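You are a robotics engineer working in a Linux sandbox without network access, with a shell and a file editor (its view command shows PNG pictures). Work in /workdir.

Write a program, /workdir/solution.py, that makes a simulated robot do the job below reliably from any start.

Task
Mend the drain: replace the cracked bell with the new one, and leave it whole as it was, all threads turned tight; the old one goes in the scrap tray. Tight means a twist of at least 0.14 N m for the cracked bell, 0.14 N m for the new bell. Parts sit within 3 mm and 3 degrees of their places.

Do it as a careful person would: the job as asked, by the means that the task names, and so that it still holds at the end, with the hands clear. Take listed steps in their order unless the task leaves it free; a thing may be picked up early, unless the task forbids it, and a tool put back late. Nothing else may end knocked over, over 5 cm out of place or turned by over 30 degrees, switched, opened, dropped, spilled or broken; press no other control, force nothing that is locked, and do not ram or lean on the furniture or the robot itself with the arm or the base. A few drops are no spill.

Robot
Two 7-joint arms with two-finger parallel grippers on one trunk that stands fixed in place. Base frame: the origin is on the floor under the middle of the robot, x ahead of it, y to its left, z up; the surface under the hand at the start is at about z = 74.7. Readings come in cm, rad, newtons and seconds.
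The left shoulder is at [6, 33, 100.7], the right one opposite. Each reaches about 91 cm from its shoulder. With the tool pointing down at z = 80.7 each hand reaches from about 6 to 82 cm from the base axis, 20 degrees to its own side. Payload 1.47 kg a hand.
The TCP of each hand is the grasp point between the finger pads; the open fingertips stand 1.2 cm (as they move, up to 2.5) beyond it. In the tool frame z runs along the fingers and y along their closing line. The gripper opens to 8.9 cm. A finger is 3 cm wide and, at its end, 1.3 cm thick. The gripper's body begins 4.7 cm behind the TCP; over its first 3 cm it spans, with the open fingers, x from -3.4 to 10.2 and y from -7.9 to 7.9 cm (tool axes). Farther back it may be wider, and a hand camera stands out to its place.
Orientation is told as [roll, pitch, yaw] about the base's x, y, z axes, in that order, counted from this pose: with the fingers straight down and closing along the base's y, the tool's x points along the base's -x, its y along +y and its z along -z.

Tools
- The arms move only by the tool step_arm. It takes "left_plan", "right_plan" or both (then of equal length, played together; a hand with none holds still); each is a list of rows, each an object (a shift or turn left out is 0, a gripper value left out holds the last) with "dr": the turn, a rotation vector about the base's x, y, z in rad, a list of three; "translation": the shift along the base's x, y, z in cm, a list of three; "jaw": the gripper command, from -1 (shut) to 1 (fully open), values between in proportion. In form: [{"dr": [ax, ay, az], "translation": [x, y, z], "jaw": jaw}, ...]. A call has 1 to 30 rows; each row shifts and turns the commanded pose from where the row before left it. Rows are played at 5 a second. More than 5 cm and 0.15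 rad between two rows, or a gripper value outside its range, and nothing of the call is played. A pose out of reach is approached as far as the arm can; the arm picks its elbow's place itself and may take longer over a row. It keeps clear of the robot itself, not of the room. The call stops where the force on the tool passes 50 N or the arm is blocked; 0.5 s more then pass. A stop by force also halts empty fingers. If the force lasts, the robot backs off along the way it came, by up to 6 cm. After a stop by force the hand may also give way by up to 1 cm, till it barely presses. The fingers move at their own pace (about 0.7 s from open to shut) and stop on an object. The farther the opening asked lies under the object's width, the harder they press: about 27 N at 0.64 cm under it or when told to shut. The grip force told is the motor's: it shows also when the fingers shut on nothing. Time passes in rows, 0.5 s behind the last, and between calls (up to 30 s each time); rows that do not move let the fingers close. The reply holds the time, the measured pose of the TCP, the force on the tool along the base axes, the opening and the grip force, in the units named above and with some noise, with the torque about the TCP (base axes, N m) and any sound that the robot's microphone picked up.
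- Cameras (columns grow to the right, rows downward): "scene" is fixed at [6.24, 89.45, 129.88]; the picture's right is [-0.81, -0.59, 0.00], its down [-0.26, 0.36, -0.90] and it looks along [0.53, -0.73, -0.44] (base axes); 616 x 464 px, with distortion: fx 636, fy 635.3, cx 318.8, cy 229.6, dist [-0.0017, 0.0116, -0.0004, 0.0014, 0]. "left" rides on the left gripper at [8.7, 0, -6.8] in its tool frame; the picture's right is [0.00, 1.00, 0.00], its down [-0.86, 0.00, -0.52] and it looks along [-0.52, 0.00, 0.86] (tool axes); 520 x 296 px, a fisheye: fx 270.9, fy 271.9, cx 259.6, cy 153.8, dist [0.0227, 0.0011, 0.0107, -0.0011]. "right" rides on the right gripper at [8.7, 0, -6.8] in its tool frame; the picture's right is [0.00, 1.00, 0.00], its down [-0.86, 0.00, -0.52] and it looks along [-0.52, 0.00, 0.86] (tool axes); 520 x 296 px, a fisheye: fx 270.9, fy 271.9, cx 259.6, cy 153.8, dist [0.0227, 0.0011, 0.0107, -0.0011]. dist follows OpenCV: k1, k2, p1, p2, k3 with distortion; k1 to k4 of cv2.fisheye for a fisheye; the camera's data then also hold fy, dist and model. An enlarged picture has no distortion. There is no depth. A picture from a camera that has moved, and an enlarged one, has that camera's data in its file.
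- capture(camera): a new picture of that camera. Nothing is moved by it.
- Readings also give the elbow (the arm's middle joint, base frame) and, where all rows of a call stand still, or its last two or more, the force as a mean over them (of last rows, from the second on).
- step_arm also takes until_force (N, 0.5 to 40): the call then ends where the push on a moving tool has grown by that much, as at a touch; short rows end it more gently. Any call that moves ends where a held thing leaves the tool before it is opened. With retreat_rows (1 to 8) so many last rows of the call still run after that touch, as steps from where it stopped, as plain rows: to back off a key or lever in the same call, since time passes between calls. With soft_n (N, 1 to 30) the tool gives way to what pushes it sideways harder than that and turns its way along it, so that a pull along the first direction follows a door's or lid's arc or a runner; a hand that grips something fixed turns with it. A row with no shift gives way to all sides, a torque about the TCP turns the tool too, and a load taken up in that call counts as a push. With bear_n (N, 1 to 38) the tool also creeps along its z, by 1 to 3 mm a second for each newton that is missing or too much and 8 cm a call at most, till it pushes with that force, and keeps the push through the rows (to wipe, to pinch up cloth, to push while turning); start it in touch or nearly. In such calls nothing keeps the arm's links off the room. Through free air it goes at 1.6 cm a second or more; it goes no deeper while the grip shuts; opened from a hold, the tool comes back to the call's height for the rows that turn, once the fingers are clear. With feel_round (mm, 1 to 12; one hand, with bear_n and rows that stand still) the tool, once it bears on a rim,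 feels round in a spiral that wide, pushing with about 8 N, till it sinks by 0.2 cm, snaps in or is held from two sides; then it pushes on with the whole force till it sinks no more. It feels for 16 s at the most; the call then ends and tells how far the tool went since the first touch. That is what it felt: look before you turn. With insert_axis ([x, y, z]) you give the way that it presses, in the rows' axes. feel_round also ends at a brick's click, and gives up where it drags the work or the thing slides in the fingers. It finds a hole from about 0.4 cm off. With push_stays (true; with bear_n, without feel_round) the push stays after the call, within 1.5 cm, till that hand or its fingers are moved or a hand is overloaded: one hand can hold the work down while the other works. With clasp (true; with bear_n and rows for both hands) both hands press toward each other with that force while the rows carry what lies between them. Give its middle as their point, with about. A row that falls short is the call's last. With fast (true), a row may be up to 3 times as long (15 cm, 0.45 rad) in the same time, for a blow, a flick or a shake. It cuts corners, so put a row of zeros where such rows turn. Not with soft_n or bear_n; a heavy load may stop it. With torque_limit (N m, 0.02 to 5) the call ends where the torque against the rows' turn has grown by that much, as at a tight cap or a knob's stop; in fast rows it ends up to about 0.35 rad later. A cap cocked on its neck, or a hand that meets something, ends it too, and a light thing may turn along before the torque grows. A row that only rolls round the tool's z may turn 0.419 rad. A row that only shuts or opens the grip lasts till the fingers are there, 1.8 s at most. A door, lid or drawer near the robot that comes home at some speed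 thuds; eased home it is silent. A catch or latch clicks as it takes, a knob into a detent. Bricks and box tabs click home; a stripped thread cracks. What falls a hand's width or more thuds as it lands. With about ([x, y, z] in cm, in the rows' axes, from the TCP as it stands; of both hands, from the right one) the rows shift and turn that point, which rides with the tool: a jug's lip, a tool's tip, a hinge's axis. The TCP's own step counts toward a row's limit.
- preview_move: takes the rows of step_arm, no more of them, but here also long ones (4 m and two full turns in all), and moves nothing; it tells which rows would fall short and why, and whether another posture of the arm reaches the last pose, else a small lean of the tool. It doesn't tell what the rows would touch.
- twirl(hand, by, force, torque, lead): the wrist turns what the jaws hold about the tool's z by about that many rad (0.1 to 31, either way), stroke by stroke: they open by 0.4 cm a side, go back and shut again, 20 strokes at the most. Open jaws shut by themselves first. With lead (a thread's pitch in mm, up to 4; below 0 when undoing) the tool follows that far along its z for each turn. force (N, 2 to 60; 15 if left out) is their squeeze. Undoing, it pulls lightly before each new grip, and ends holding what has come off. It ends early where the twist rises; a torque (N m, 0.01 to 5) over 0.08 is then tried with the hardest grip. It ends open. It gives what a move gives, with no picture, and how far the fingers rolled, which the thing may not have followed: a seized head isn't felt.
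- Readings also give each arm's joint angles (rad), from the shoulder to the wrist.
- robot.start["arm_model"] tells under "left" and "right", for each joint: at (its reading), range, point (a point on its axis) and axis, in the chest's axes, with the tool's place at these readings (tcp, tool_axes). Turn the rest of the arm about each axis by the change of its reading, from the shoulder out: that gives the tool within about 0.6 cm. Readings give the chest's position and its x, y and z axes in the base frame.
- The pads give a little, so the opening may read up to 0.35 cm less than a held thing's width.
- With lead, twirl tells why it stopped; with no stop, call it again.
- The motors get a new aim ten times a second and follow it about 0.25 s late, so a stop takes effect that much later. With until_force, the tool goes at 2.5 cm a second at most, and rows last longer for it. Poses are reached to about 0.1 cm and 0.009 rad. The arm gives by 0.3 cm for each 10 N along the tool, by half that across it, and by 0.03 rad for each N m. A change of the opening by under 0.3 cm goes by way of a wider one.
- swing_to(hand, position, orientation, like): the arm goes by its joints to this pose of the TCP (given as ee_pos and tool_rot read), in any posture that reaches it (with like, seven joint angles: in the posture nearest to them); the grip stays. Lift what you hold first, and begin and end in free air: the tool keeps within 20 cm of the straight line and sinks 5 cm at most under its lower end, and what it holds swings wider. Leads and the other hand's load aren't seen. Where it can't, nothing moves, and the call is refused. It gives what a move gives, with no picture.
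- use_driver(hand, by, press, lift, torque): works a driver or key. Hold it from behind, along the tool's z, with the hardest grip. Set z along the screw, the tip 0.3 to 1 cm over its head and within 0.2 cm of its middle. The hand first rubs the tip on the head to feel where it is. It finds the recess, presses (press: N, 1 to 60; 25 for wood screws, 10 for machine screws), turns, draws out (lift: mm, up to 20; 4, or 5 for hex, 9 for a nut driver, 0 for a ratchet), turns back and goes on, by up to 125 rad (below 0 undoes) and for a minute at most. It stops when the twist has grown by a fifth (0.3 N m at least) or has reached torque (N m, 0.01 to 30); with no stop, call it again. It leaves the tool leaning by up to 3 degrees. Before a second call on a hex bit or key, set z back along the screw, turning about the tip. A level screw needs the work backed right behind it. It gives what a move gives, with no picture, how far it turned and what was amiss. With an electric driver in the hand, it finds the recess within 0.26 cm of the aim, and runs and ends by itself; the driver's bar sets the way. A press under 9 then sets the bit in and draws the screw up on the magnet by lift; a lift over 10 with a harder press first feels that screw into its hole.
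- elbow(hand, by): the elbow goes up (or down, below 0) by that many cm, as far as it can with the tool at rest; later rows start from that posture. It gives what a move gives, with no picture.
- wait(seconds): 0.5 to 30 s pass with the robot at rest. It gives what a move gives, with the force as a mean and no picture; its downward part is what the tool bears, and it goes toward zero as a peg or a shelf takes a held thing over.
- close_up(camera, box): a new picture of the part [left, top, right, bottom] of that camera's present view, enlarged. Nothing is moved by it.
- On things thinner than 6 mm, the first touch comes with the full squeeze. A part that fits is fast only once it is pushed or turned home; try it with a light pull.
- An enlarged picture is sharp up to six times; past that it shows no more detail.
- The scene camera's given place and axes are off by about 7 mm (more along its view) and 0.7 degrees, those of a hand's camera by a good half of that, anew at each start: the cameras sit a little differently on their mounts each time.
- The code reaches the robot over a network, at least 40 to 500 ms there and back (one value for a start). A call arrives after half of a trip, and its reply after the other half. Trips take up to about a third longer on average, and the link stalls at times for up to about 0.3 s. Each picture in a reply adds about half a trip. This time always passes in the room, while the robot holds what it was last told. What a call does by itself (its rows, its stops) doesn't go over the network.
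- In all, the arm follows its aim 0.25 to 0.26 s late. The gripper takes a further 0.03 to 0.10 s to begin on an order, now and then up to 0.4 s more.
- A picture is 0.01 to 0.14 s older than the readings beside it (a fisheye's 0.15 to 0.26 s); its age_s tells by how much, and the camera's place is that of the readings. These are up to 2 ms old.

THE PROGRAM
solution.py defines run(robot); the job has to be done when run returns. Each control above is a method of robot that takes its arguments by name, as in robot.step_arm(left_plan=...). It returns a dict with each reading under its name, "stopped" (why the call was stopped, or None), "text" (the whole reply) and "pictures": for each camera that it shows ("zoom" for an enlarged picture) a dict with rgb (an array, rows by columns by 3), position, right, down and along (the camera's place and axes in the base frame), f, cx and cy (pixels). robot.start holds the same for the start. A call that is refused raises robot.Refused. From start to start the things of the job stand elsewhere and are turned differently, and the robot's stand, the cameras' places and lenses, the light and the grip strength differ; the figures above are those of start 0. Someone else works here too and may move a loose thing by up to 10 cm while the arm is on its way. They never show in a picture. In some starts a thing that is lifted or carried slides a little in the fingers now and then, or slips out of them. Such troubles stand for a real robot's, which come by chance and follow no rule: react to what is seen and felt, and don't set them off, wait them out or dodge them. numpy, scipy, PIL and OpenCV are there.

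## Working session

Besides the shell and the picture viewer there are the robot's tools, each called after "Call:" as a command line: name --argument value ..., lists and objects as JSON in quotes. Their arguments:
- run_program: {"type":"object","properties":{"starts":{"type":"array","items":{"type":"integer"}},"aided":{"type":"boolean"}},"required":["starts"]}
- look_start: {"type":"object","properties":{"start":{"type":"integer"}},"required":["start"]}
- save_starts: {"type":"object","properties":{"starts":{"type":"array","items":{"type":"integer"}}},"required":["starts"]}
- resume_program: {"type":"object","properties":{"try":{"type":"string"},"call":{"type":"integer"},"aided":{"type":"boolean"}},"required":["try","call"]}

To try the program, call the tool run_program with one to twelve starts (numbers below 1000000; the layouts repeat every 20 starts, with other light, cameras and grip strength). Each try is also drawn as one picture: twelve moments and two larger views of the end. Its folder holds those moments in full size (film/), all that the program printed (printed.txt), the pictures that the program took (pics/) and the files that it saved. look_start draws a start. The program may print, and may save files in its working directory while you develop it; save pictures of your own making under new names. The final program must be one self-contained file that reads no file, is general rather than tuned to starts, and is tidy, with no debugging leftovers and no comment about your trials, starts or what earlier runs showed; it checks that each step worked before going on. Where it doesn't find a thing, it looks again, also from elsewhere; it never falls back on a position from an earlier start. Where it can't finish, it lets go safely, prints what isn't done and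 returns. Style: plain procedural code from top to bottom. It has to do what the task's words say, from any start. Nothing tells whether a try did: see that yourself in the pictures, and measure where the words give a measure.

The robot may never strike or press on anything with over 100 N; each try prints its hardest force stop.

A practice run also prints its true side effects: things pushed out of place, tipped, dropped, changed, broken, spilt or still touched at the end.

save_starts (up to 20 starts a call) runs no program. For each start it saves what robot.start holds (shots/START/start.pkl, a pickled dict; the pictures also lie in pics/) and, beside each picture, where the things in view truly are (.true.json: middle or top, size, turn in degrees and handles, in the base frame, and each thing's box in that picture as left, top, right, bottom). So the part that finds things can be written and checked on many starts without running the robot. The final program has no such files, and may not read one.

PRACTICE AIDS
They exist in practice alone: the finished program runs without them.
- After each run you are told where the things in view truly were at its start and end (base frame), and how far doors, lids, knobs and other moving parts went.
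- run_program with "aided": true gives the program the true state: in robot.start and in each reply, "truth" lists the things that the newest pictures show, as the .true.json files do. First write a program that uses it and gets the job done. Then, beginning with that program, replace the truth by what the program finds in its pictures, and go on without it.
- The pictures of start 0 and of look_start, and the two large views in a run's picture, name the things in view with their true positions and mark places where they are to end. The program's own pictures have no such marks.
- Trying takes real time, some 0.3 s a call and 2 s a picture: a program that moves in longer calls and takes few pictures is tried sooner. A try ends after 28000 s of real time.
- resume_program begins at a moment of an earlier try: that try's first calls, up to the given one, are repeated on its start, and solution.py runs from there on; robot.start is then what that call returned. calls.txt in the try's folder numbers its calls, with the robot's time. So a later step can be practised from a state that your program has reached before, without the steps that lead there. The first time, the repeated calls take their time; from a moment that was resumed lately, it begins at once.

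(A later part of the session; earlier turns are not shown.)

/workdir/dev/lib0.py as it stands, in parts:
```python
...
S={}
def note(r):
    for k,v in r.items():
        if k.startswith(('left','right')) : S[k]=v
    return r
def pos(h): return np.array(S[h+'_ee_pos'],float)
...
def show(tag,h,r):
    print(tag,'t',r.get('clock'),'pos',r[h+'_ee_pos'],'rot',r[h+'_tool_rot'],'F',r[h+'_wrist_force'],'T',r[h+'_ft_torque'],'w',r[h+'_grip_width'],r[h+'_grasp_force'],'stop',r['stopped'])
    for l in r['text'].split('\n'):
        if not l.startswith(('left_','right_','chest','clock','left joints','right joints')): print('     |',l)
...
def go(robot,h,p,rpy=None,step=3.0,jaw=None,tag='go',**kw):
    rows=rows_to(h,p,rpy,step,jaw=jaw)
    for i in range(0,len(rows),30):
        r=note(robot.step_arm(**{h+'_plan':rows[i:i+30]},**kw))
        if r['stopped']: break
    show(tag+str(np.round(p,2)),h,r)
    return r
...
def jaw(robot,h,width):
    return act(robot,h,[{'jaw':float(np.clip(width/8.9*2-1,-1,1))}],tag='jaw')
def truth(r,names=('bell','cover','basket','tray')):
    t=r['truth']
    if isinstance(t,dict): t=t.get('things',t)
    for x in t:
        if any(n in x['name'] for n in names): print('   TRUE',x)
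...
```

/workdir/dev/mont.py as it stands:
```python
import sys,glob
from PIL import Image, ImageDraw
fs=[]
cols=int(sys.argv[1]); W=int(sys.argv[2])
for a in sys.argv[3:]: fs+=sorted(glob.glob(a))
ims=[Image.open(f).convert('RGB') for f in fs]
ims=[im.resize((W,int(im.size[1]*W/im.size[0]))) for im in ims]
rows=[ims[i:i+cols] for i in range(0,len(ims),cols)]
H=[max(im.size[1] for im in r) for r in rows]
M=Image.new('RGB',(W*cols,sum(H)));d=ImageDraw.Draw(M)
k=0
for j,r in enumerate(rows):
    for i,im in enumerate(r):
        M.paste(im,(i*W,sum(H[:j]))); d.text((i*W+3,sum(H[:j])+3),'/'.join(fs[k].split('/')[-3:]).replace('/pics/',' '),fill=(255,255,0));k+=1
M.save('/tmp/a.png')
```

```bash
cd /workdir; grep -v TRUE runs/003_start0/printed.txt | tail -n +2 | cut -c1-220; cat runs/003_start0/calls.txt | tr '\n' ';'; python3 dev/mont.py 3 600 'runs/003_start0/pics/00[1-9]*.png' 'runs/003_start0/pics/0[1-9]*.png'
```

```text
go[ 35 -25 108] t 1.6 pos [34.94, -24.91, 107.97] rot [0.002, 0.0, 0.002] F [0.6, -0.1, 0.6] T [0.01, -0.02, 0.0] w 8.87 0.1 stop None
go[ 45.  15. 100.] t 3.5 pos [45.06, 15.09, 100.01] rot [0.003, 0.0, 0.002] F [0.0, 1.0, -0.7] T [-0.01, -0.01, -0.01] w 8.89 0.1 stop None
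go[ 45.  15. 100.] t 4.3 pos [44.93, 14.97, 99.99] rot [0.0, -0.002, 0.002] F [0.3, -0.1, 0.1] T [-0.01, -0.01, -0.01] w 8.89 0.0 stop None
jaw t 6.0 pos [44.92, 14.93, 100.0] rot [0.0, -0.002, 0.0] F [0.6, -0.1, -0.9] T [0.04, 0.01, 0.02] w 4.52 0.0 stop None
go[45. 15. 92.] t 7.3 pos [44.94, 14.96, 91.99] rot [0.003, 0.0, 0.0] F [-0.1, -0.1, 0.9] T [0.03, -0.03, -0.02] w 4.52 0.1 stop None
go[45.  15.  87.5] t 9.9 pos [45.2, 14.91, 89.44] rot [0.0, -0.002, 0.002] F [0.9, 0.7, 0.3] T [0.0, -0.03, -0.02] w 4.52 0.1 stop stopped in row 9 (left hand): the force on the tool changed by as much as was asked; the 
     | stopped in row 9 (left hand): the force on the tool changed by as much as was asked; the commanded pose now lies on the row's line, as far along as the tool got
go[45.2  14.91 90.14] t 10.8 pos [45.03, 14.98, 90.11] rot [-0.005, 0.005, -0.009] F [0.4, 0.0, -0.3] T [-0.01, -0.04, 0.01] w 4.52 0.0 stop None
jaw t 12.0 pos [45.05, 14.98, 90.13] rot [-0.007, 0.005, -0.007] F [0.4, 0.6, -0.2] T [-0.02, 0.03, -0.02] w 2.4 27.0 stop None
go[45.05 14.98 96.13] t 14.3 pos [45.11, 15.09, 96.15] rot [0.002, -0.005, 0.002] F [0.6, -0.4, -0.3] T [-0.01, -0.01, 0.0] w 2.4 27.1 stop None
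go[46.   37.   96.15] t 16.8 pos [45.93, 37.04, 96.08] rot [0.002, 0.005, -0.002] F [0.5, 0.1, -1.1] T [-0.02, 0.01, 0.05] w 2.4 26.9 stop None
go[46. 37. 79.] t 18.6 pos [46.06, 36.75, 79.18] rot [0.002, -0.002, 0.0] F [-0.7, 0.6, 0.4] T [-0.01, 0.0, 0.04] w 2.4 27.1 stop None
go[46. 37. 75.] t 20.1 pos [46.06, 36.71, 78.15] rot [-0.002, -0.004, 0.0] F [-0.5, 0.6, 1.5] T [-0.11, -0.05, 0.01] w 2.4 26.7 stop stopped in row 4 (left hand): the force on the tool changed by as much as was asked; th
     | stopped in row 4 (left hand): the force on the tool changed by as much as was asked; the commanded pose now lies on the row's line, as far along as the tool got
jaw t 21.2 pos [45.98, 36.77, 78.13] rot [-0.002, -0.004, 0.0] F [-0.8, -0.2, 0.1] T [0.02, -0.01, -0.02] w 4.49 0.1 stop None
go[ 46.  37. 100.] t 23.4 pos [46.28, 37.09, 99.89] rot [0.0, 0.002, 0.0] F [-0.1, -0.1, 0.2] T [-0.02, 0.02, 0.0] w 4.49 0.0 stop None
go[ 45.  15. 100.] t 25.9 pos [44.89, 14.96, 100.13] rot [0.002, 0.004, 0.002] F [0.4, 0.7, 0.5] T [-0.02, 0.04, 0.01] w 4.49 0.0 stop None
1 1.6 s step_arm;2 3.5 s step_arm;3 4.3 s step_arm;4 4.5 s capture;5 4.7 s close_up;6 6.0 s step_arm;7 7.3 s step_arm;8 7.4 s capture;9 9.9 s step_arm;10 10.8 s step_arm;11 12.0 s step_arm;12 12.1 s capture;13 12.4 s close_up;14 14.3 s step_arm;15 14.4 s close_up;16 16.8 s step_arm;17 18.6 s step_arm;18 20.1 s step_arm;19 21.2 s step_arm;20 23.4 s step_arm;21 23.6 s capture;22 25.9 s step_arm;23 26.0 s capture;24 26.2 s close_up;25 26.5 s close_up;
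```

View /tmp/a.png

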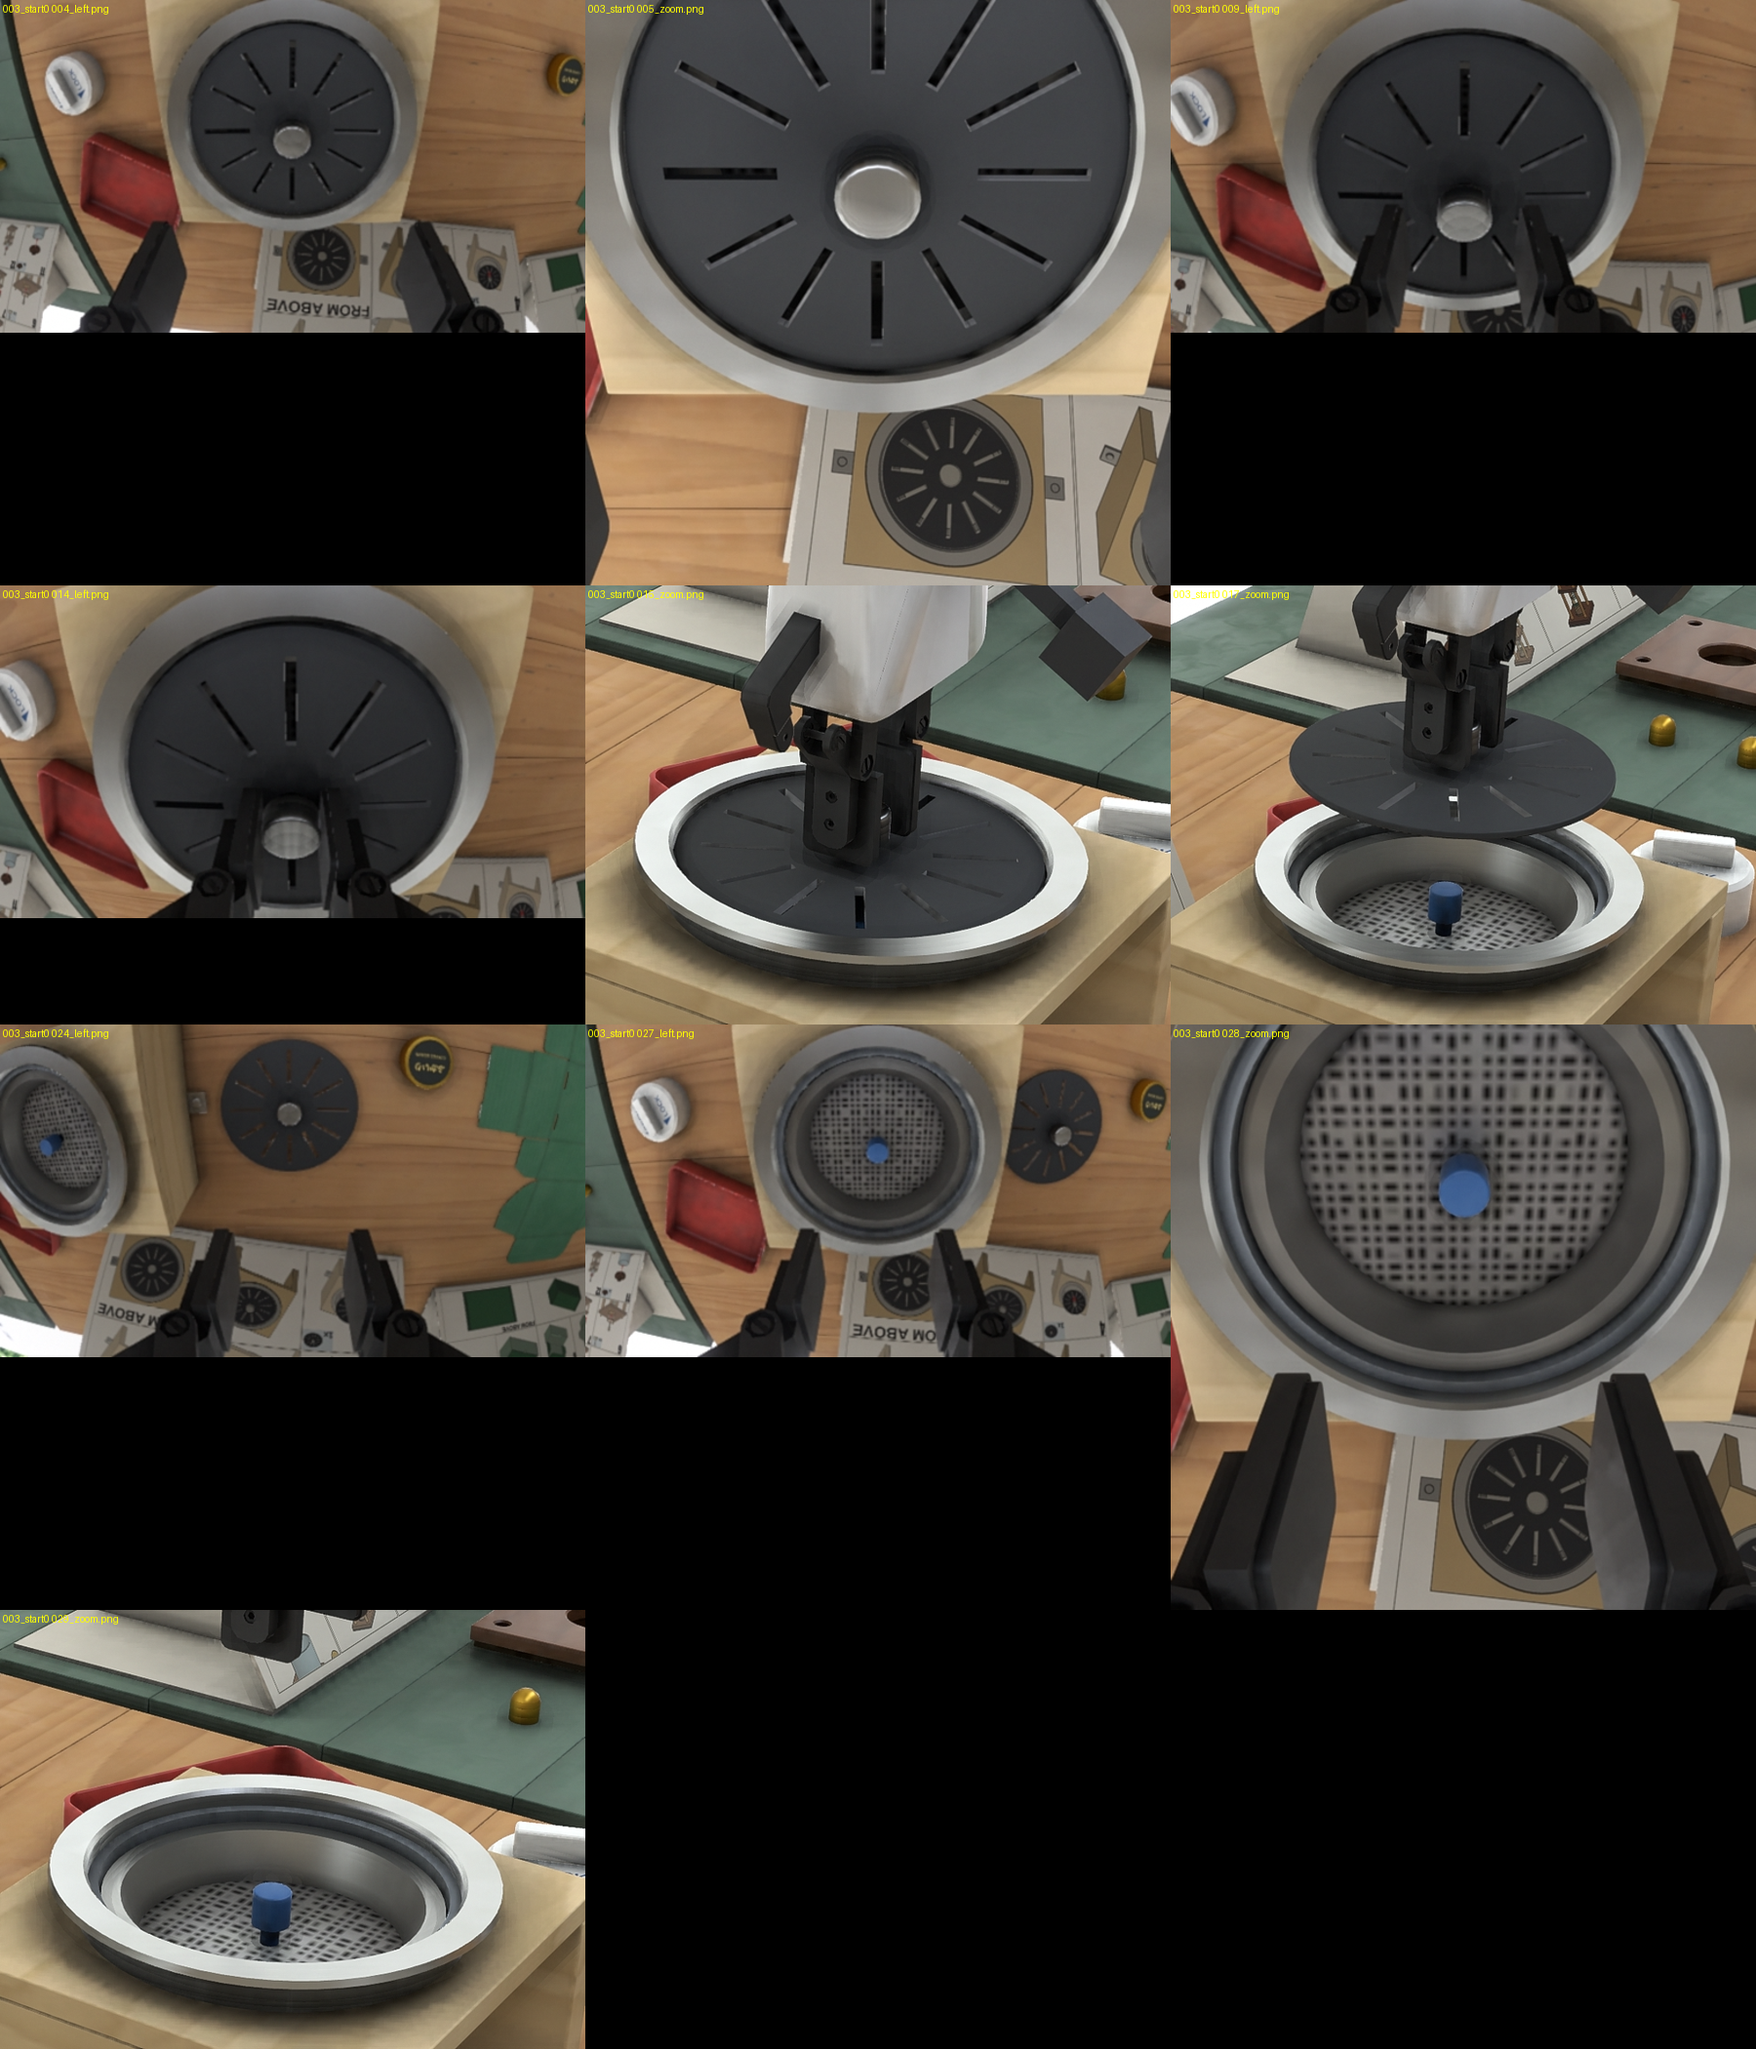

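```bash
cd /workdir/dev; sed -i "s/^    for l in r\['text'\].split('\\\\n'):/    for l in r['text'].split('\\\\n'):\n        if r['stopped'] and l==r['stopped']: continue/" lib0.py; cat > e2.py <<'E'
def run(robot):
    note(robot.wait(seconds=0.5))
    L='left'; R='right'
    c=np.array([45,15.])
    go(robot,L,[c[0],c[1],89],[0,0,0])
    go(robot,L,[c[0],c[1],85],[0,0,0],step=0.4,until_force=3)
    go(robot,L,pos(L)+[0,0,0.8],[0,0,0])
    jaw(robot,L,0)
    robot.capture(camera=L)
    go(robot,L,pos(L)+[0,0,7],[0,0,0],step=1)
    r=robot.close_up(camera='scene',box=[330,150,480,290]); truth(r)
    go(robot,L,[c[0]-15,c[1]+22,pos(L)[2]],[0,0,0])
    go(robot,L,[c[0]-15,c[1]+22,79],[0,0,0])
    go(robot,L,[c[0]-15,c[1]+22,75],[0,0,0],step=0.4,until_force=3)
    jaw(robot,L,4.5)
    go(robot,L,[c[0]-15,c[1]+22,100],[0,0,0])
    truth(robot.capture(camera=L))
    go(robot,L,[c[0]-15,c[1]+30,105],[0,0,0])
    go(robot,R,[c[0]+2,c[1],100],[0,0,0])
    truth(robot.capture(camera=R))
    robot.close_up(camera=R,box=[190,30,330,170])
E
cat lib0.py e2.py > ../solution.py
```

```text
(no output)
```

Call:
resume_program --try "runs/003_start0" --call 22 --aided true

```text
start 0: the program ran to its end; ended at 50 s after 18 calls; force stops 0; side effects: none; picture: runs/004_start0/film.png
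truly, at the start (base frame, cm): strainer basket middle [45.0, 15.0, 85.2], turned -90.0 degrees; slotted drain cover middle [45.0, 15.0, 87.9], turned -90.0 degrees; new bell middle [42.6, -11.1, 77.1], turned -159.0 degrees; trap scrap top [58.3, -6.6, 75.1], turned -116.0 degrees; scrap tray middle [58.3, -6.6, 76.2], turned -116.0 degrees; brass finial middle [34.5, -33.5, 75.7], turned 90.0 degrees; brass finial middle [41.0, -33.5, 75.7], turned 90.0 degrees; round bean tin middle [40.0, 51.0, 75.8], turned -90.0 degrees; brass finial middle [47.5, -33.5, 75.7], turned 90.0 degrees; leaflet middle [73.0, 31.0, 88.0], turned -100.0 degrees; brass finial middle [54.0, -33.5, 75.7], turned 90.0 degrees
truly, at the end (base frame, cm): strainer basket middle [29.8, 36.9, 76.0], turned -90.0 degrees; slotted drain cover middle [46.1, 36.8, 75.9], turned -90.0 degrees; new bell middle [42.6, -11.1, 77.1], turned -159.0 degrees; cracked bell middle [45.0, 15.0, 81.4], turned -90.0 degrees; trap scrap top [58.3, -6.6, 75.1], turned -116.0 degrees; round bean tin middle [40.0, 51.0, 75.8], turned -90.0 degrees; leaflet middle [73.0, 31.0, 88.0], turned -100.0 degrees; scrap tray middle [58.3, -6.6, 76.2], turned -116.0 degrees; green gift box right inner wall middle [42.0, 62.9, 74.8], turned to 0.0 degrees (shut 90.0, open 0.0); green gift box right wall top middle [42.0, 66.3, 74.8], turned to 0.0 degrees (shut 90.0, open 0.0); green gift box right front ear middle [33.3, 70.7, 74.8], turned to -0.0 degrees (shut 90.0, open 0.0); green gift box right outer wall middle [42.0, 69.7, 74.8], turned to -0.0 degrees (shut 90.0, open 0.0); green gift box right back ear middle [50.6, 70.7, 74.8], turned to 0.0 degrees (shut 90.0, open 0.0)
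truly, parts that move: green gift box right inner wall turns from 90 (shut) to 0 (open) degrees: 0 at the start, 0 to 0 on the way, 0 at the end; green gift box right wall top turns from 90 (shut) to 0 (open) degrees: 0 at the start, 0 to 0 on the way, 0 at the end; green gift box right outer wall turns from 90 (shut) to 0 (open) degrees: -0 at the start, -0 to -0 on the way, -0 at the end; green gift box right back ear turns from 90 (shut) to 0 (open) degrees: 0 at the start, 0 to 0 on the way, 0 at the end; green gift box right front ear turns from 90 (shut) to 0 (open) degrees: -0 at the start, -0 to -0 on the way, -0 at the end; green gift box right lid wing turns from 90 (shut) to 0 (open) degrees: 0 at the start, 0 to 0 on the way, 0 at the end
.6, 76.2], 'size': [15.0, 13.0, 3.0], 'yaw': -116.0, 'tilt': 0, 'foot_top_z': [74.7, 77.7]}
go[30.  37.  94.5] t 37.7 pos [30.12, 37.18, 94.51] rot [0.0, -0.005, -0.002] F [0.1, -0.4, -0.9] T [0.02, 0.0, -0.01] w 1.63 26.9 stop None
go[30. 37. 79.] t 39.5 pos [29.87, 37.02, 79.01] rot [0.0, 0.002, -0.004] F [-0.6, 0.3, 0.0] T [0.03, -0.03, 0.03] w 1.63 26.7 stop None
go[30. 37. 75.] t 41.0 pos [29.91, 36.94, 78.22] rot [0.0, 0.002, -0.004] F [0.7, -0.3, 0.1] T [0.02, -0.03, -0.03] w 1.63 27.3 stop stopped in row 4 (left hand): the force on the tool changed by as much as was asked; the commanded pose now lies on the row's line, as far along as the tool got
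jaw t 42.2 pos [29.91, 36.94, 78.22] rot [0.0, 0.002, -0.004] F [-0.6, -0.4, -0.2] T [0.0, 0.02, 0.03] w 4.47 0.1 stop None
go[ 30.  37. 100.] t 44.5 pos [29.99, 36.77, 100.02] rot [0.0, 0.0, 0.004] F [-0.1, 0.6, 0.0] T [-0.05, 0.05, -0.02] w 4.47 0.0 stop None
   TRUE {'name': 'strainer basket', 'centre': [29.8, 36.9, 76.0], 'size': [14.0, 14.0, 2.6], 'yaw': -90.0, 'tilt': 0, 'foot_top_z': [74.7, 77.3]}
   TRUE {'name': 'slotted drain cover', 'centre': [46.1, 36.8, 75.9], 'size': [15.0, 15.0, 2.4], 'yaw': -90.0, 'tilt': 0, 'foot_top_z': [74.7, 77.1]}
   TRUE {'name': 'new bell', 'centre': [42.6, -11.1, 77.1], 'size': [7.3, 7.3, 4.8], 'yaw': -159.0, 'tilt': 0, 'foot_top_z': [74.7, 79.5]}
   TRUE {'name': 'cracked bell', 'centre': [45.0, 15.0, 81.4], 'size': [7.3, 7.3, 4.8], 'yaw': -90.0, 'tilt': 0, 'foot_top_z': [79.0, 83.8]}
go[ 30.  45. 105.] t 46.1 pos [30.02, 45.18, 105.05] rot [-0.004, 0.002, 0.003] F [-0.1, 0.2, 0.1] T [0.02, -0.03, 0.02] w 4.47 0.0 stop None
go[ 47.  15. 100.] t 49.9 pos [46.97, 14.98, 100.11] rot [-0.002, 0.0, 0.0] F [0.3, 0.0, 0.0] T [0.01, -0.01, -0.04] w 8.87 0.1 stop None
   TRUE {'name': 'strainer basket', 'centre': [29.8, 36.9, 76.0], 'size': [14.0, 14.0, 2.6], 'yaw': -90.0, 'tilt': 0, 'foot_top_z': [74.7, 77.3]}
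   TRUE {'name': 'slotted drain cover', 'centre': [46.1, 36.8, 75.9], 'size': [15.0, 15.0, 2.4], 'yaw': -90.0, 'tilt': 0, 'foot_top_z': [74.7, 77.1]}
   TRUE {'name': 'new bell', 'centre': [42.6, -11.1, 77.1], 'size': [7.3, 7.3, 4.8], 'yaw': -159.0, 'tilt': 0, 'foot_top_z': [74.7, 79.5]}
   TRUE {'name': 'cracked bell', 'centre': [45.0, 15.0, 81.4], 'size': [7.3, 7.3, 4.8], 'yaw': -90.0, 'tilt': 0, 'foot_top_z': [79.0, 83.8]}
   TRUE {'name': 'scrap tray', 'centre': [58.3, -6.6, 76.2], 'size': [15.0, 13.0, 3.0], 'yaw': -116.0, 'tilt': 0, 'foot_top_z': [74.7, 77.7]}
```

```bash
cd /workdir; grep -v TRUE runs/004_start0/printed.txt | head -6| cut -c1-160; cat runs/004_start0/calls.txt | tail -5| tr '\n' ';'; ls runs/004_start0/pics; python3 dev/mont.py 3 520 'runs/004_start0/pics/0[2-9]*.png'
```

```text
go[45. 15. 89.] t 28.4 pos [44.77, 15.23, 88.79] rot [0.003, 0.002, 0.003] F [-0.3, -0.3, 0.0] T [0.02, -0.05, 0.0] w 4.5 0.1 stop None
go[45. 15. 85.] t 30.7 pos [45.08, 14.92, 86.66] rot [0.002, 0.0, 0.003] F [-1.5, 0.2, 1.9] T [-0.01, 0.02, -0.01] w 4.5 0.0 stop stopped in row 8 (left hand): 
go[45.08 14.92 87.46] t 31.5 pos [45.01, 15.0, 87.4] rot [0.0, 0.0, -0.005] F [0.0, -0.1, 0.9] T [0.03, -0.02, -0.02] w 4.5 0.1 stop None
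jaw t 32.7 pos [45.03, 14.97, 87.42] rot [-0.004, 0.007, -0.006] F [1.1, 0.0, -0.7] T [0.02, 0.02, 0.01] w 1.63 27.1 stop None
go[45.03 14.97 94.42] t 35.0 pos [45.07, 14.96, 94.5] rot [-0.005, -0.004, 0.004] F [-1.1, 0.1, -1.0] T [0.03, -0.03, 0.0] w 1.63 26.7 stop None
go[30.  37.  94.5] t 37.7 pos [30.12, 37.18, 94.51] rot [0.0, -0.005, -0.002] F [0.1, -0.4, -0.9] T [0.02, 0.0, -0.01] w 1.63 26.9 stop None
36 44.6 s capture;37 46.1 s step_arm;38 49.9 s step_arm;39 50.1 s capture;40 50.3 s close_up;034_left.json
034_left.png
036_zoom.json
036_zoom.png
044_left.json
044_left.png
048_right.json
048_right.png
049_zoom.json
049_zoom.png
```

View /tmp/a.png

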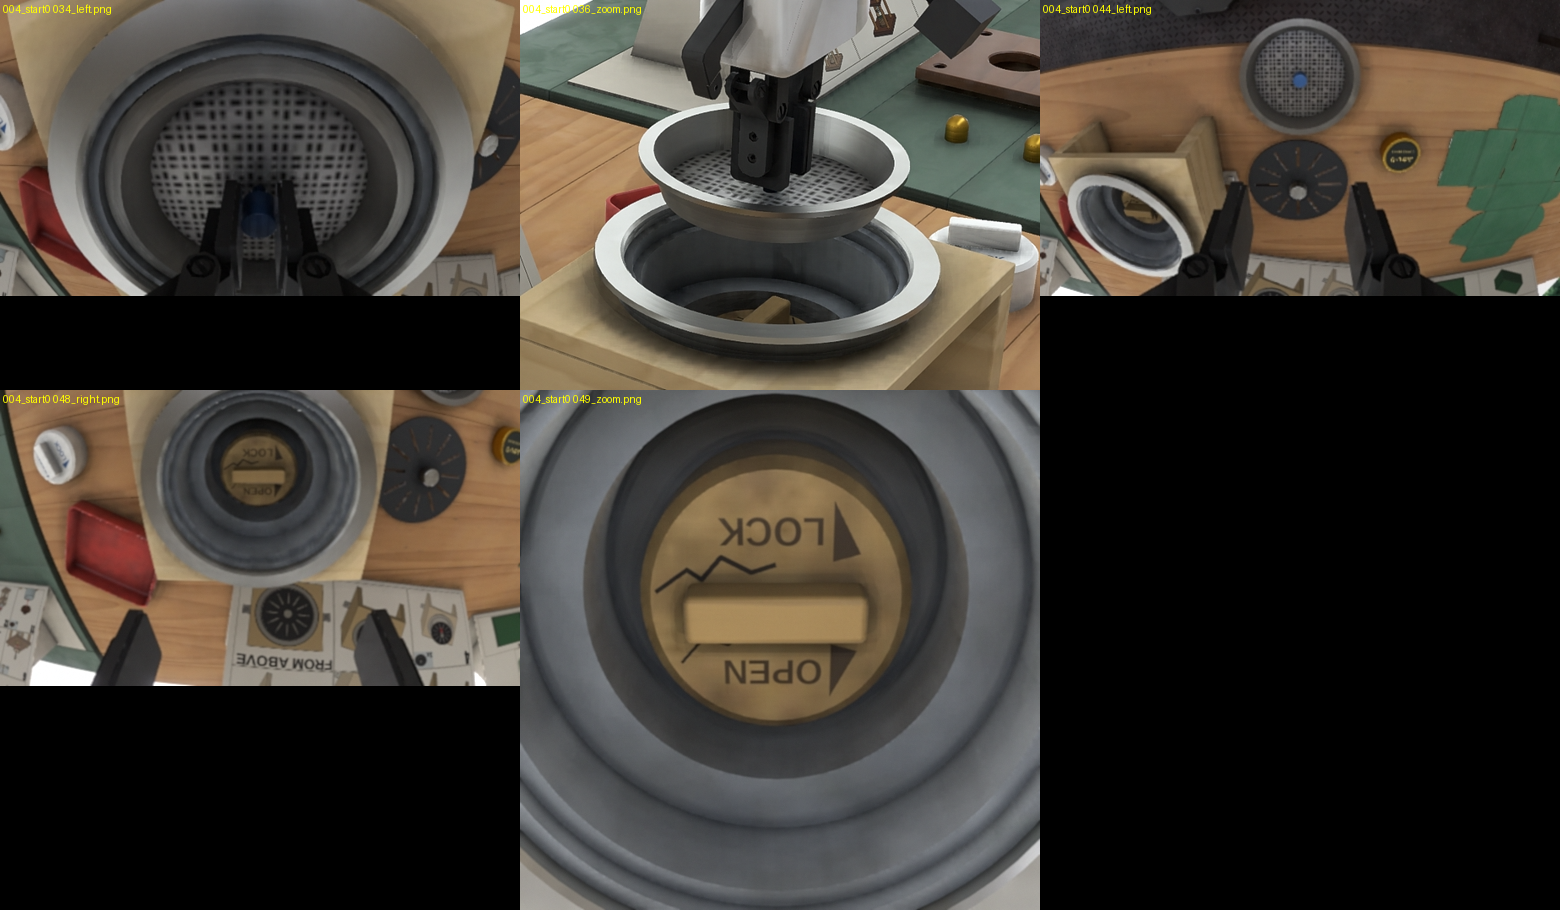

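```bash
cd /workdir/dev; cat >> lib0.py <<'E'
CMD={}
def init(h,yaw=None):
    CMD[h]=np.r_[pos(h),S[h+'_tool_rot'][2] if yaw is None else yaw]
def mv(robot,h,p=None,yaw=None,step=3.0,astep=0.14,jaw=None,still=0,tag='mv',**kw):
    a=CMD[h].copy(); b=a.copy()
    if p is not None: b[:3]=p
    if yaw is not None: b[3]=yaw
    d=b-a
    n=int(max(1,np.ceil(np.linalg.norm(d[:3])/step),np.ceil(abs(d[3])/astep)))
    row={'translation':(d[:3]/n).tolist(),'dr':[0,0,d[3]/n]}
    if jaw is not None: row['jaw']=jaw
    rows=[dict(row) for _ in range(n)]+[{'translation':[0,0,0]}]*still
    for i in range(0,len(rows),30):
        r=note(robot.step_arm(**{h+'_plan':rows[i:i+30]},**kw))
        if r['stopped']: break
    CMD[h]=b
    if r['stopped'] or 'bear_n' in kw:
        L=np.linalg.norm(d[:3])
        if L>1e-6: CMD[h][:3]=a[:3]+d[:3]*np.dot(pos(h)-a[:3],d[:3])/L**2
        if 'bear_n' in kw: CMD[h][2]=pos(h)[2]
        if abs(d[3])>1e-6:
            mid=(a[3]+b[3])/2
            CMD[h][3]=mid+(S[h+'_tool_rot'][2]-mid+np.pi)%(2*np.pi)-np.pi
    show(tag+str(np.round(b,2)),h,r)
    return r
E
cat > e3.py <<'E'
def run(robot):
    note(robot.wait(seconds=0.5))
    R='right'; init(R)
    pi=np.pi
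    mv(robot,R,[45,15,95],jaw=-0.2)
    for y in (-pi/2,-pi,-1.5*pi):
        r=mv(robot,R,yaw=y); print(r['right_joint angles'],r["right joints allow a turn about the tool's z of"],r['right_elbow'])
        robot.capture(camera=R)
    mv(robot,R,[45,15,87])
    mv(robot,R,[45,15,83],step=0.3,until_force=3)
    mv(robot,R,CMD[R][:3]+[0,0,0.4])
    jaw(robot,R,0)
    for i in range(27):
        r=mv(robot,R,yaw=CMD[R][3]+pi/18,astep=0.09,still=2)
        if i%3==0: truth(robot.capture(camera=R),('cracked',))
        if r['stopped']: break
    mv(robot,R,CMD[R][:3]+[0,0,2],step=0.3,until_force=6)
    truth(robot.capture(camera=R),('cracked',))
E
cat lib0.py e3.py > ../solution.py
```

```text
(no output)
```

Call:
resume_program --try "runs/004_start0" --call 38 --aided true

```text
start 0: the program ran to its end; ended at 111 s after 50 calls; force stops 0; side effects: trap bell old is still touched; picture: runs/005_start0/film.png
truly, at the start (base frame, cm): strainer basket middle [45.0, 15.0, 85.2], turned -90.0 degrees; slotted drain cover middle [45.0, 15.0, 87.9], turned -90.0 degrees; new bell middle [42.6, -11.1, 77.1], turned -159.0 degrees; trap scrap top [58.3, -6.6, 75.1], turned -116.0 degrees; scrap tray middle [58.3, -6.6, 76.2], turned -116.0 degrees; brass finial middle [34.5, -33.5, 75.7], turned 90.0 degrees; brass finial middle [41.0, -33.5, 75.7], turned 90.0 degrees; round bean tin middle [40.0, 51.0, 75.8], turned -90.0 degrees; brass finial middle [47.5, -33.5, 75.7], turned 90.0 degrees; leaflet middle [73.0, 31.0, 88.0], turned -100.0 degrees; brass finial middle [54.0, -33.5, 75.7], turned 90.0 degrees
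truly, at the end (base frame, cm): strainer basket middle [29.8, 37.0, 76.0], turned -90.0 degrees; slotted drain cover middle [46.1, 36.8, 75.9], turned -90.0 degrees; new bell middle [42.6, -11.1, 77.1], turned -159.0 degrees; cracked bell middle [45.0, 15.0, 83.5], turned 180.0 degrees; scrap tray middle [58.3, -6.6, 76.2], turned -116.0 degrees; round bean tin middle [40.0, 51.0, 75.8], turned -90.0 degrees; leaflet middle [73.0, 31.0, 88.0], turned -100.0 degrees; green gift box right inner wall middle [42.0, 62.9, 74.8], turned to 0.0 degrees (shut 90.0, open 0.0); green gift box right wall top middle [42.0, 66.3, 74.8], turned to 0.0 degrees (shut 90.0, open 0.0); green gift box right front ear middle [33.3, 70.7, 74.8], turned to -0.0 degrees (shut 90.0, open 0.0); green gift box right outer wall middle [42.0, 69.7, 74.8], turned to -0.0 degrees (shut 90.0, open 0.0); green gift box right back ear middle [50.6, 70.7, 74.8], turned to 0.0 degrees (shut 90.0, open 0.0)
truly, parts that move: green gift box right inner wall turns from 90 (shut) to 0 (open) degrees: 0 at the start, 0 to 0 on the way, 0 at the end; green gift box right wall top turns from 90 (shut) to 0 (open) degrees: 0 at the start, 0 to 0 on the way, 0 at the end; green gift box right front ear turns from 90 (shut) to 0 (open) degrees: -0 at the start, -0 to -0 on the way, -0 at the end; green gift box right outer wall turns from 90 (shut) to 0 (open) degrees: -0 at the start, -0 to -0 on the way, -0 at the end; green gift box right back ear turns from 90 (shut) to 0 (open) degrees: 0 at the start, 0 to 0 on the way, 0 at the end
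l', 'centre': [45.0, 15.1, 81.7], 'size': [7.3, 7.3, 4.8], 'yaw': 70.0, 'tilt': 0, 'foot_top_z': [79.3, 84.1]}
mv[45.   15.   85.06 -1.75] t 94.0 pos [45.03, 15.05, 85.33] rot [0.0, 0.002, -1.749] F [-2.1, -2.2, 5.1] T [-0.06, 0.06, -0.03] w 1.21 26.9 stop None
mv[45.   15.   85.06 -1.57] t 95.5 pos [45.03, 15.05, 85.33] rot [0.0, 0.002, -1.573] F [-1.3, -2.6, 4.6] T [-0.04, 0.05, -0.02] w 1.21 26.7 stop None
mv[45.   15.   85.06 -1.4 ] t 96.9 pos [45.03, 15.06, 85.33] rot [0.0, 0.0, -1.4] F [-1.3, -3.1, 5.8] T [-0.06, 0.05, -0.02] w 1.21 26.6 stop None
   TRUE {'name': 'cracked bell', 'centre': [45.0, 15.1, 81.7], 'size': [7.3, 7.3, 4.8], 'yaw': 100.0, 'tilt': 0, 'foot_top_z': [79.3, 84.1]}
mv[45.   15.   85.06 -1.22] t 98.6 pos [45.04, 15.05, 85.33] rot [0.0, 0.001, -1.22] F [-0.7, -2.3, 4.7] T [-0.06, 0.07, -0.02] w 1.21 26.8 stop None
mv[45.   15.   85.06 -1.05] t 100.0 pos [45.01, 15.06, 85.33] rot [0.002, 0.002, -1.049] F [-1.3, -1.9, 5.3] T [-0.09, 0.05, -0.05] w 1.21 27.0 stop None
mv[45.   15.   85.06 -0.87] t 101.5 pos [45.04, 15.05, 85.33] rot [0.002, 0.002, -0.874] F [-1.6, -2.2, 4.8] T [-0.07, 0.08, -0.01] w 1.21 27.1 stop None
   TRUE {'name': 'cracked bell', 'centre': [45.0, 15.0, 81.7], 'size': [7.3, 7.3, 4.8], 'yaw': 130.0, 'tilt': 0, 'foot_top_z': [79.3, 84.1]}
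mv[45.   15.   85.06 -0.7 ] t 103.1 pos [45.02, 15.06, 85.33] rot [0.002, 0.002, -0.7] F [-0.4, -0.9, 3.3] T [-0.05, 0.03, 0.0] w 1.21 26.5 stop None
mv[45.   15.   85.06 -0.52] t 104.6 pos [45.04, 15.05, 85.33] rot [0.002, 0.002, -0.527] F [-1.2, -2.3, 4.3] T [-0.07, 0.07, -0.02] w 1.21 26.9 stop None
mv[45.   15.   85.06 -0.35] t 106.0 pos [45.04, 15.06, 85.33] rot [0.002, 0.002, -0.349] F [-1.4, -2.7, 4.2] T [-0.06, 0.07, -0.02] w 1.21 26.4 stop None
   TRUE {'name': 'cracked bell', 'centre': [45.0, 15.0, 81.7], 'size': [7.3, 7.3, 4.8], 'yaw': 160.0, 'tilt': 0, 'foot_top_z': [79.3, 84.1]}
mv[45.   15.   85.06 -0.17] t 107.7 pos [45.03, 15.06, 85.33] rot [0.002, 0.001, -0.173] F [-1.9, -1.9, 2.6] T [0.01, -0.02, -0.01] w 1.21 26.6 stop None
mv[45.   15.   85.06 -0.  ] t 109.1 pos [45.04, 15.06, 85.33] rot [0.002, 0.002, -0.002] F [-0.9, -2.1, 4.1] T [-0.09, 0.06, -0.02] w 1.21 27.0 stop None
mv[45.   15.   87.06 -0.  ] t 111.2 pos [44.95, 15.01, 87.11] rot [0.002, 0.002, -0.003] F [-0.9, 0.3, 0.1] T [0.01, -0.03, 0.04] w 1.21 26.5 stop None
   TRUE {'name': 'cracked bell', 'centre': [45.0, 15.0, 83.5], 'size': [7.3, 7.3, 4.8], 'yaw': 180.0, 'tilt': 0, 'foot_top_z': [81.1, 85.9]}
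```

```bash
cd /workdir; cat runs/005_start0/printed.txt | head -40| cut -c1-170 | sed "s/'size': \[7.3, 7.3, 4.8\], //"; cat runs/005_start0/calls.txt | tail -3| tr '\n' ';'
```

```text
mv[45. 15. 95.  0.] t 52.4 pos [44.96, 14.96, 94.75] rot [0.0, -0.002, -0.002] F [-0.9, 0.1, -0.5] T [-0.02, -0.02, 0.0] w 3.54 0.0 stop None
mv[45.   15.   95.   -1.57] t 55.4 pos [45.04, 15.0, 94.87] rot [0.0, 0.002, -1.574] F [0.8, 0.3, -0.9] T [0.03, -0.01, 0.0] w 3.54 0.1 stop None
[1.124, 0.55, -0.328, 1.37, 0.18, 1.25, -0.782] [4.189, -2.443] [15.93, -16.26, 122.78]
mv[45.   15.   95.   -3.14] t 58.7 pos [45.01, 15.01, 94.91] rot [-0.003, 0.0, -3.141] F [0.7, -0.5, 0.8] T [-0.03, 0.0, -0.03] w 3.54 0.1 stop None
[1.299, 0.593, -0.579, 1.368, 0.33, 1.272, 0.702] [2.618, -4.014] [14.05, -14.83, 122.81]
mv[45.   15.   95.   -4.71] t 62.0 pos [44.95, 15.1, 94.89] rot [0.0, 0.0, 1.566] F [-0.4, 0.9, 0.7] T [0.0, -0.03, -0.02] w 3.54 0.0 stop None
[1.471, 0.696, -0.867, 1.346, 0.525, 1.335, 2.176] [1.047, -5.585] [12.22, -12.03, 120.98]
mv[45.   15.   87.   -4.71] t 63.4 pos [45.13, 14.83, 86.96] rot [0.0, 0.0, 1.569] F [-0.6, -1.4, 0.9] T [0.02, 0.02, -0.01] w 3.54 0.1 stop None
mv[45.   15.   84.66 -4.71] t 66.1 pos [45.03, 15.0, 84.66] rot [0.0, 0.0, 1.569] F [0.3, 0.2, 0.1] T [-0.01, 0.02, 0.02] w 3.54 0.1 stop stopped in row 10 (right hand): 
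mv[45.   15.   85.06 -4.71] t 66.9 pos [45.04, 15.02, 85.03] rot [0.0, 0.0, 1.569] F [-0.3, 0.0, 0.3] T [-0.01, -0.02, -0.03] w 3.54 0.1 stop None
jaw t 68.2 pos [44.99, 15.04, 85.03] rot [0.001, 0.0, 1.569] F [-1.0, -0.5, -0.5] T [-0.02, 0.04, -0.05] w 1.21 26.5 stop None
mv[45.   15.   85.06 -4.54] t 69.6 pos [44.99, 15.04, 85.06] rot [0.002, 0.0, 1.744] F [0.5, -0.6, 2.4] T [-0.02, 0.02, -0.08] w 1.21 26.9 stop None
   TRUE {'name': 'cracked bell', 'centre': [45.0, 15.0, 81.4], 'yaw': -80.0, 'tilt': 0, 'foot_top_z': [79.0, 83.8]}
mv[45.   15.   85.06 -4.36] t 71.3 pos [45.01, 15.02, 85.09] rot [0.002, 0.0, 1.918] F [-0.5, 0.4, 3.4] T [-0.04, 0.0, -0.07] w 1.21 27.0 stop None
mv[45.   15.   85.06 -4.19] t 72.7 pos [45.01, 15.02, 85.13] rot [0.001, 0.0, 2.093] F [-0.7, -0.7, 2.5] T [-0.03, 0.04, 0.01] w 1.21 26.8 stop None
mv[45.   15.   85.06 -4.01] t 74.2 pos [45.0, 15.03, 85.18] rot [0.002, 0.0, 2.267] F [1.2, 0.6, -0.1] T [0.0, -0.01, 0.03] w 1.21 27.1 stop None
   TRUE {'name': 'cracked bell', 'centre': [45.0, 15.0, 81.5], 'yaw': -50.0, 'tilt': 0, 'foot_top_z': [79.1, 83.9]}
mv[45.   15.   85.06 -3.84] t 75.8 pos [45.0, 15.03, 85.21] rot [0.001, 0.0, 2.44] F [-0.7, 0.2, 2.1] T [-0.03, 0.02, -0.06] w 1.21 27.1 stop None
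mv[45.   15.   85.06 -3.67] t 77.3 pos [45.0, 15.0, 85.22] rot [0.002, 0.0, 2.62] F [-0.7, -1.6, 4.2] T [-0.06, 0.03, -0.04] w 1.21 27.2 stop None
mv[45.   15.   85.06 -3.49] t 78.7 pos [45.0, 15.0, 85.25] rot [0.002, 0.0, 2.789] F [-1.0, -2.3, 3.7] T [-0.05, 0.03, -0.03] w 1.21 27.1 stop None
   TRUE {'name': 'cracked bell', 'centre': [45.0, 15.0, 81.6], 'yaw': -20.0, 'tilt': 0, 'foot_top_z': [79.2, 84.0]}
mv[45.   15.   85.06 -3.32] t 80.4 pos [45.0, 15.03, 85.29] rot [0.002, 0.0, 2.963] F [-2.0, -0.4, 4.2] T [-0.04, 0.04, -0.05] w 1.21 26.7 stop None
mv[45.   15.   85.06 -3.14] t 81.8 pos [45.0, 15.03, 85.33] rot [0.0, 0.002, 3.138] F [-1.3, -1.4, 3.1] T [-0.04, 0.08, -0.03] w 1.21 26.4 stop None
mv[45.   15.   85.06 -2.97] t 83.3 pos [45.0, 15.07, 85.33] rot [0.0, 0.002, -2.965] F [-1.9, -1.9, 4.7] T [-0.09, 0.07, -0.01] w 1.21 27.4 stop None
   TRUE {'name': 'cracked bell', 'centre': [45.0, 15.1, 81.7], 'yaw': 10.0, 'tilt': 0, 'foot_top_z': [79.3, 84.1]}
mv[45.   15.   85.06 -2.79] t 84.9 pos [45.01, 15.06, 85.33] rot [0.0, 0.002, -2.791] F [-1.3, -1.6, 5.7] T [-0.07, 0.07, -0.06] w 1.21 26.6 stop None
mv[45.   15.   85.06 -2.62] t 86.4 pos [45.01, 15.06, 85.33] rot [0.0, 0.002, -2.616] F [-0.7, -0.5, 4.0] T [-0.04, 0.04, -0.02] w 1.21 26.1 stop None
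mv[45.   15.   85.06 -2.44] t 87.8 pos [45.03, 15.05, 85.33] rot [0.0, 0.0, -2.447] F [-2.0, -1.4, 4.7] T [-0.07, 0.08, -0.05] w 1.21 26.4 stop None
   TRUE {'name': 'cracked bell', 'centre': [45.0, 15.0, 81.7], 'yaw': 40.0, 'tilt': 0, 'foot_top_z': [79.3, 84.1]}
mv[45.   15.   85.06 -2.27] t 89.5 pos [45.03, 15.05, 85.33] rot [0.0, 0.0, -2.271] F [-1.5, -1.9, 5.0] T [-0.1, 0.06, 0.0] w 1.21 27.5 stop None
mv[45.   15.   85.06 -2.09] t 90.9 pos [45.03, 15.05, 85.33] rot [0.0, 0.001, -2.096] F [-1.3, -0.9, 3.8] T [-0.05, 0.03, -0.01] w 1.21 26.8 stop None
mv[45.   15.   85.06 -1.92] t 92.3 pos [45.03, 15.06, 85.33] rot [0.0, 0.0, -1.923] F [-1.5, -3.4, 5.1] T [-0.03, 0.05, 0.0] w 1.21 26.8 stop None
   TRUE {'name': 'cracked bell', 'centre': [45.0, 15.1, 81.7], 'yaw': 70.0, 'tilt': 0, 'foot_top_z': [79.3, 84.1]}
mv[45.   15.   85.06 -1.75] t 94.0 pos [45.03, 15.05, 85.33] rot [0.0, 0.002, -1.749] F [-2.1, -2.2, 5.1] T [-0.06, 0.06, -0.03] w 1.21 26.9 stop None
mv[45.   15.   85.06 -1.57] t 95.5 pos [45.03, 15.05, 85.33] rot [0.0, 0.002, -1.573] F [-1.3, -2.6, 4.6] T [-0.04, 0.05, -0.02] w 1.21 26.7 stop None
mv[45.   15.   85.06 -1.4 ] t 96.9 pos [45.03, 15.06, 85.33] rot [0.0, 0.0, -1.4] F [-1.3, -3.1, 5.8] T [-0.06, 0.05, -0.02] w 1.21 26.6 stop None
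   TRUE {'name': 'cracked bell', 'centre': [45.0, 15.1, 81.7], 'yaw': 100.0, 'tilt': 0, 'foot_top_z': [79.3, 84.1]}
mv[45.   15.   85.06 -1.22] t 98.6 pos [45.04, 15.05, 85.33] rot [0.0, 0.001, -1.22] F [-0.7, -2.3, 4.7] T [-0.06, 0.07, -0.02] w 1.21 26.8 stop None
mv[45.   15.   85.06 -1.05] t 100.0 pos [45.01, 15.06, 85.33] rot [0.002, 0.002, -1.049] F [-1.3, -1.9, 5.3] T [-0.09, 0.05, -0.05] w 1.21 27.0 stop None
mv[45.   15.   85.06 -0.87] t 101.5 pos [45.04, 15.05, 85.33] rot [0.002, 0.002, -0.874] F [-1.6, -2.2, 4.8] T [-0.07, 0.08, -0.01] w 1.21 27.1 stop None
86 109.1 s step_arm;87 111.2 s step_arm;88 111.3 s capture;
```

```bash
cd /workdir/dev; cat > e4.py <<'E'
def run(robot):
    note(robot.wait(seconds=0.5))
    R='right'; L='left'; init(R); init(L)
    pi=np.pi
    mv(robot,R,[45,15,96],step=1.5)
    robot.capture(camera=R)
    mv(robot,R,[58.3,-6.6,96])
    mv(robot,R,[58.3,-6.6,83])
    mv(robot,R,[58.3,-6.6,78],step=0.4,until_force=3)
    jaw(robot,R,3.5)
    mv(robot,R,[58.3,-6.6,96])
    truth(robot.capture(camera=R),('cracked',))
    mv(robot,R,[47,15,97])
    robot.close_up(camera=R,box=[190,30,330,170])
    mv(robot,R,[41,15,93])
    robot.close_up(camera=R,box=[190,90,330,230])
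    mv(robot,R,[42.6,-11.1,96],yaw=np.radians(-159+0))
    robot.capture(camera=R)
    mv(robot,R,[42.6,-11.1,83])
    robot.capture(camera=R)
    mv(robot,R,[42.6,-11.1,78],step=0.3,until_force=3)
    mv(robot,R,CMD[R][:3]+[0,0,0.4])
    jaw(robot,R,0)
    robot.capture(camera=R)
    mv(robot,R,[42.6,-11.1,96],step=2)
    mv(robot,R,[45,15,96],yaw=0)
    truth(robot.capture(camera=R),('new',))
    robot.close_up(camera='scene',box=[330,130,480,290])
E
cat lib0.py e4.py > ../solution.py
```

```text
(no output)
```

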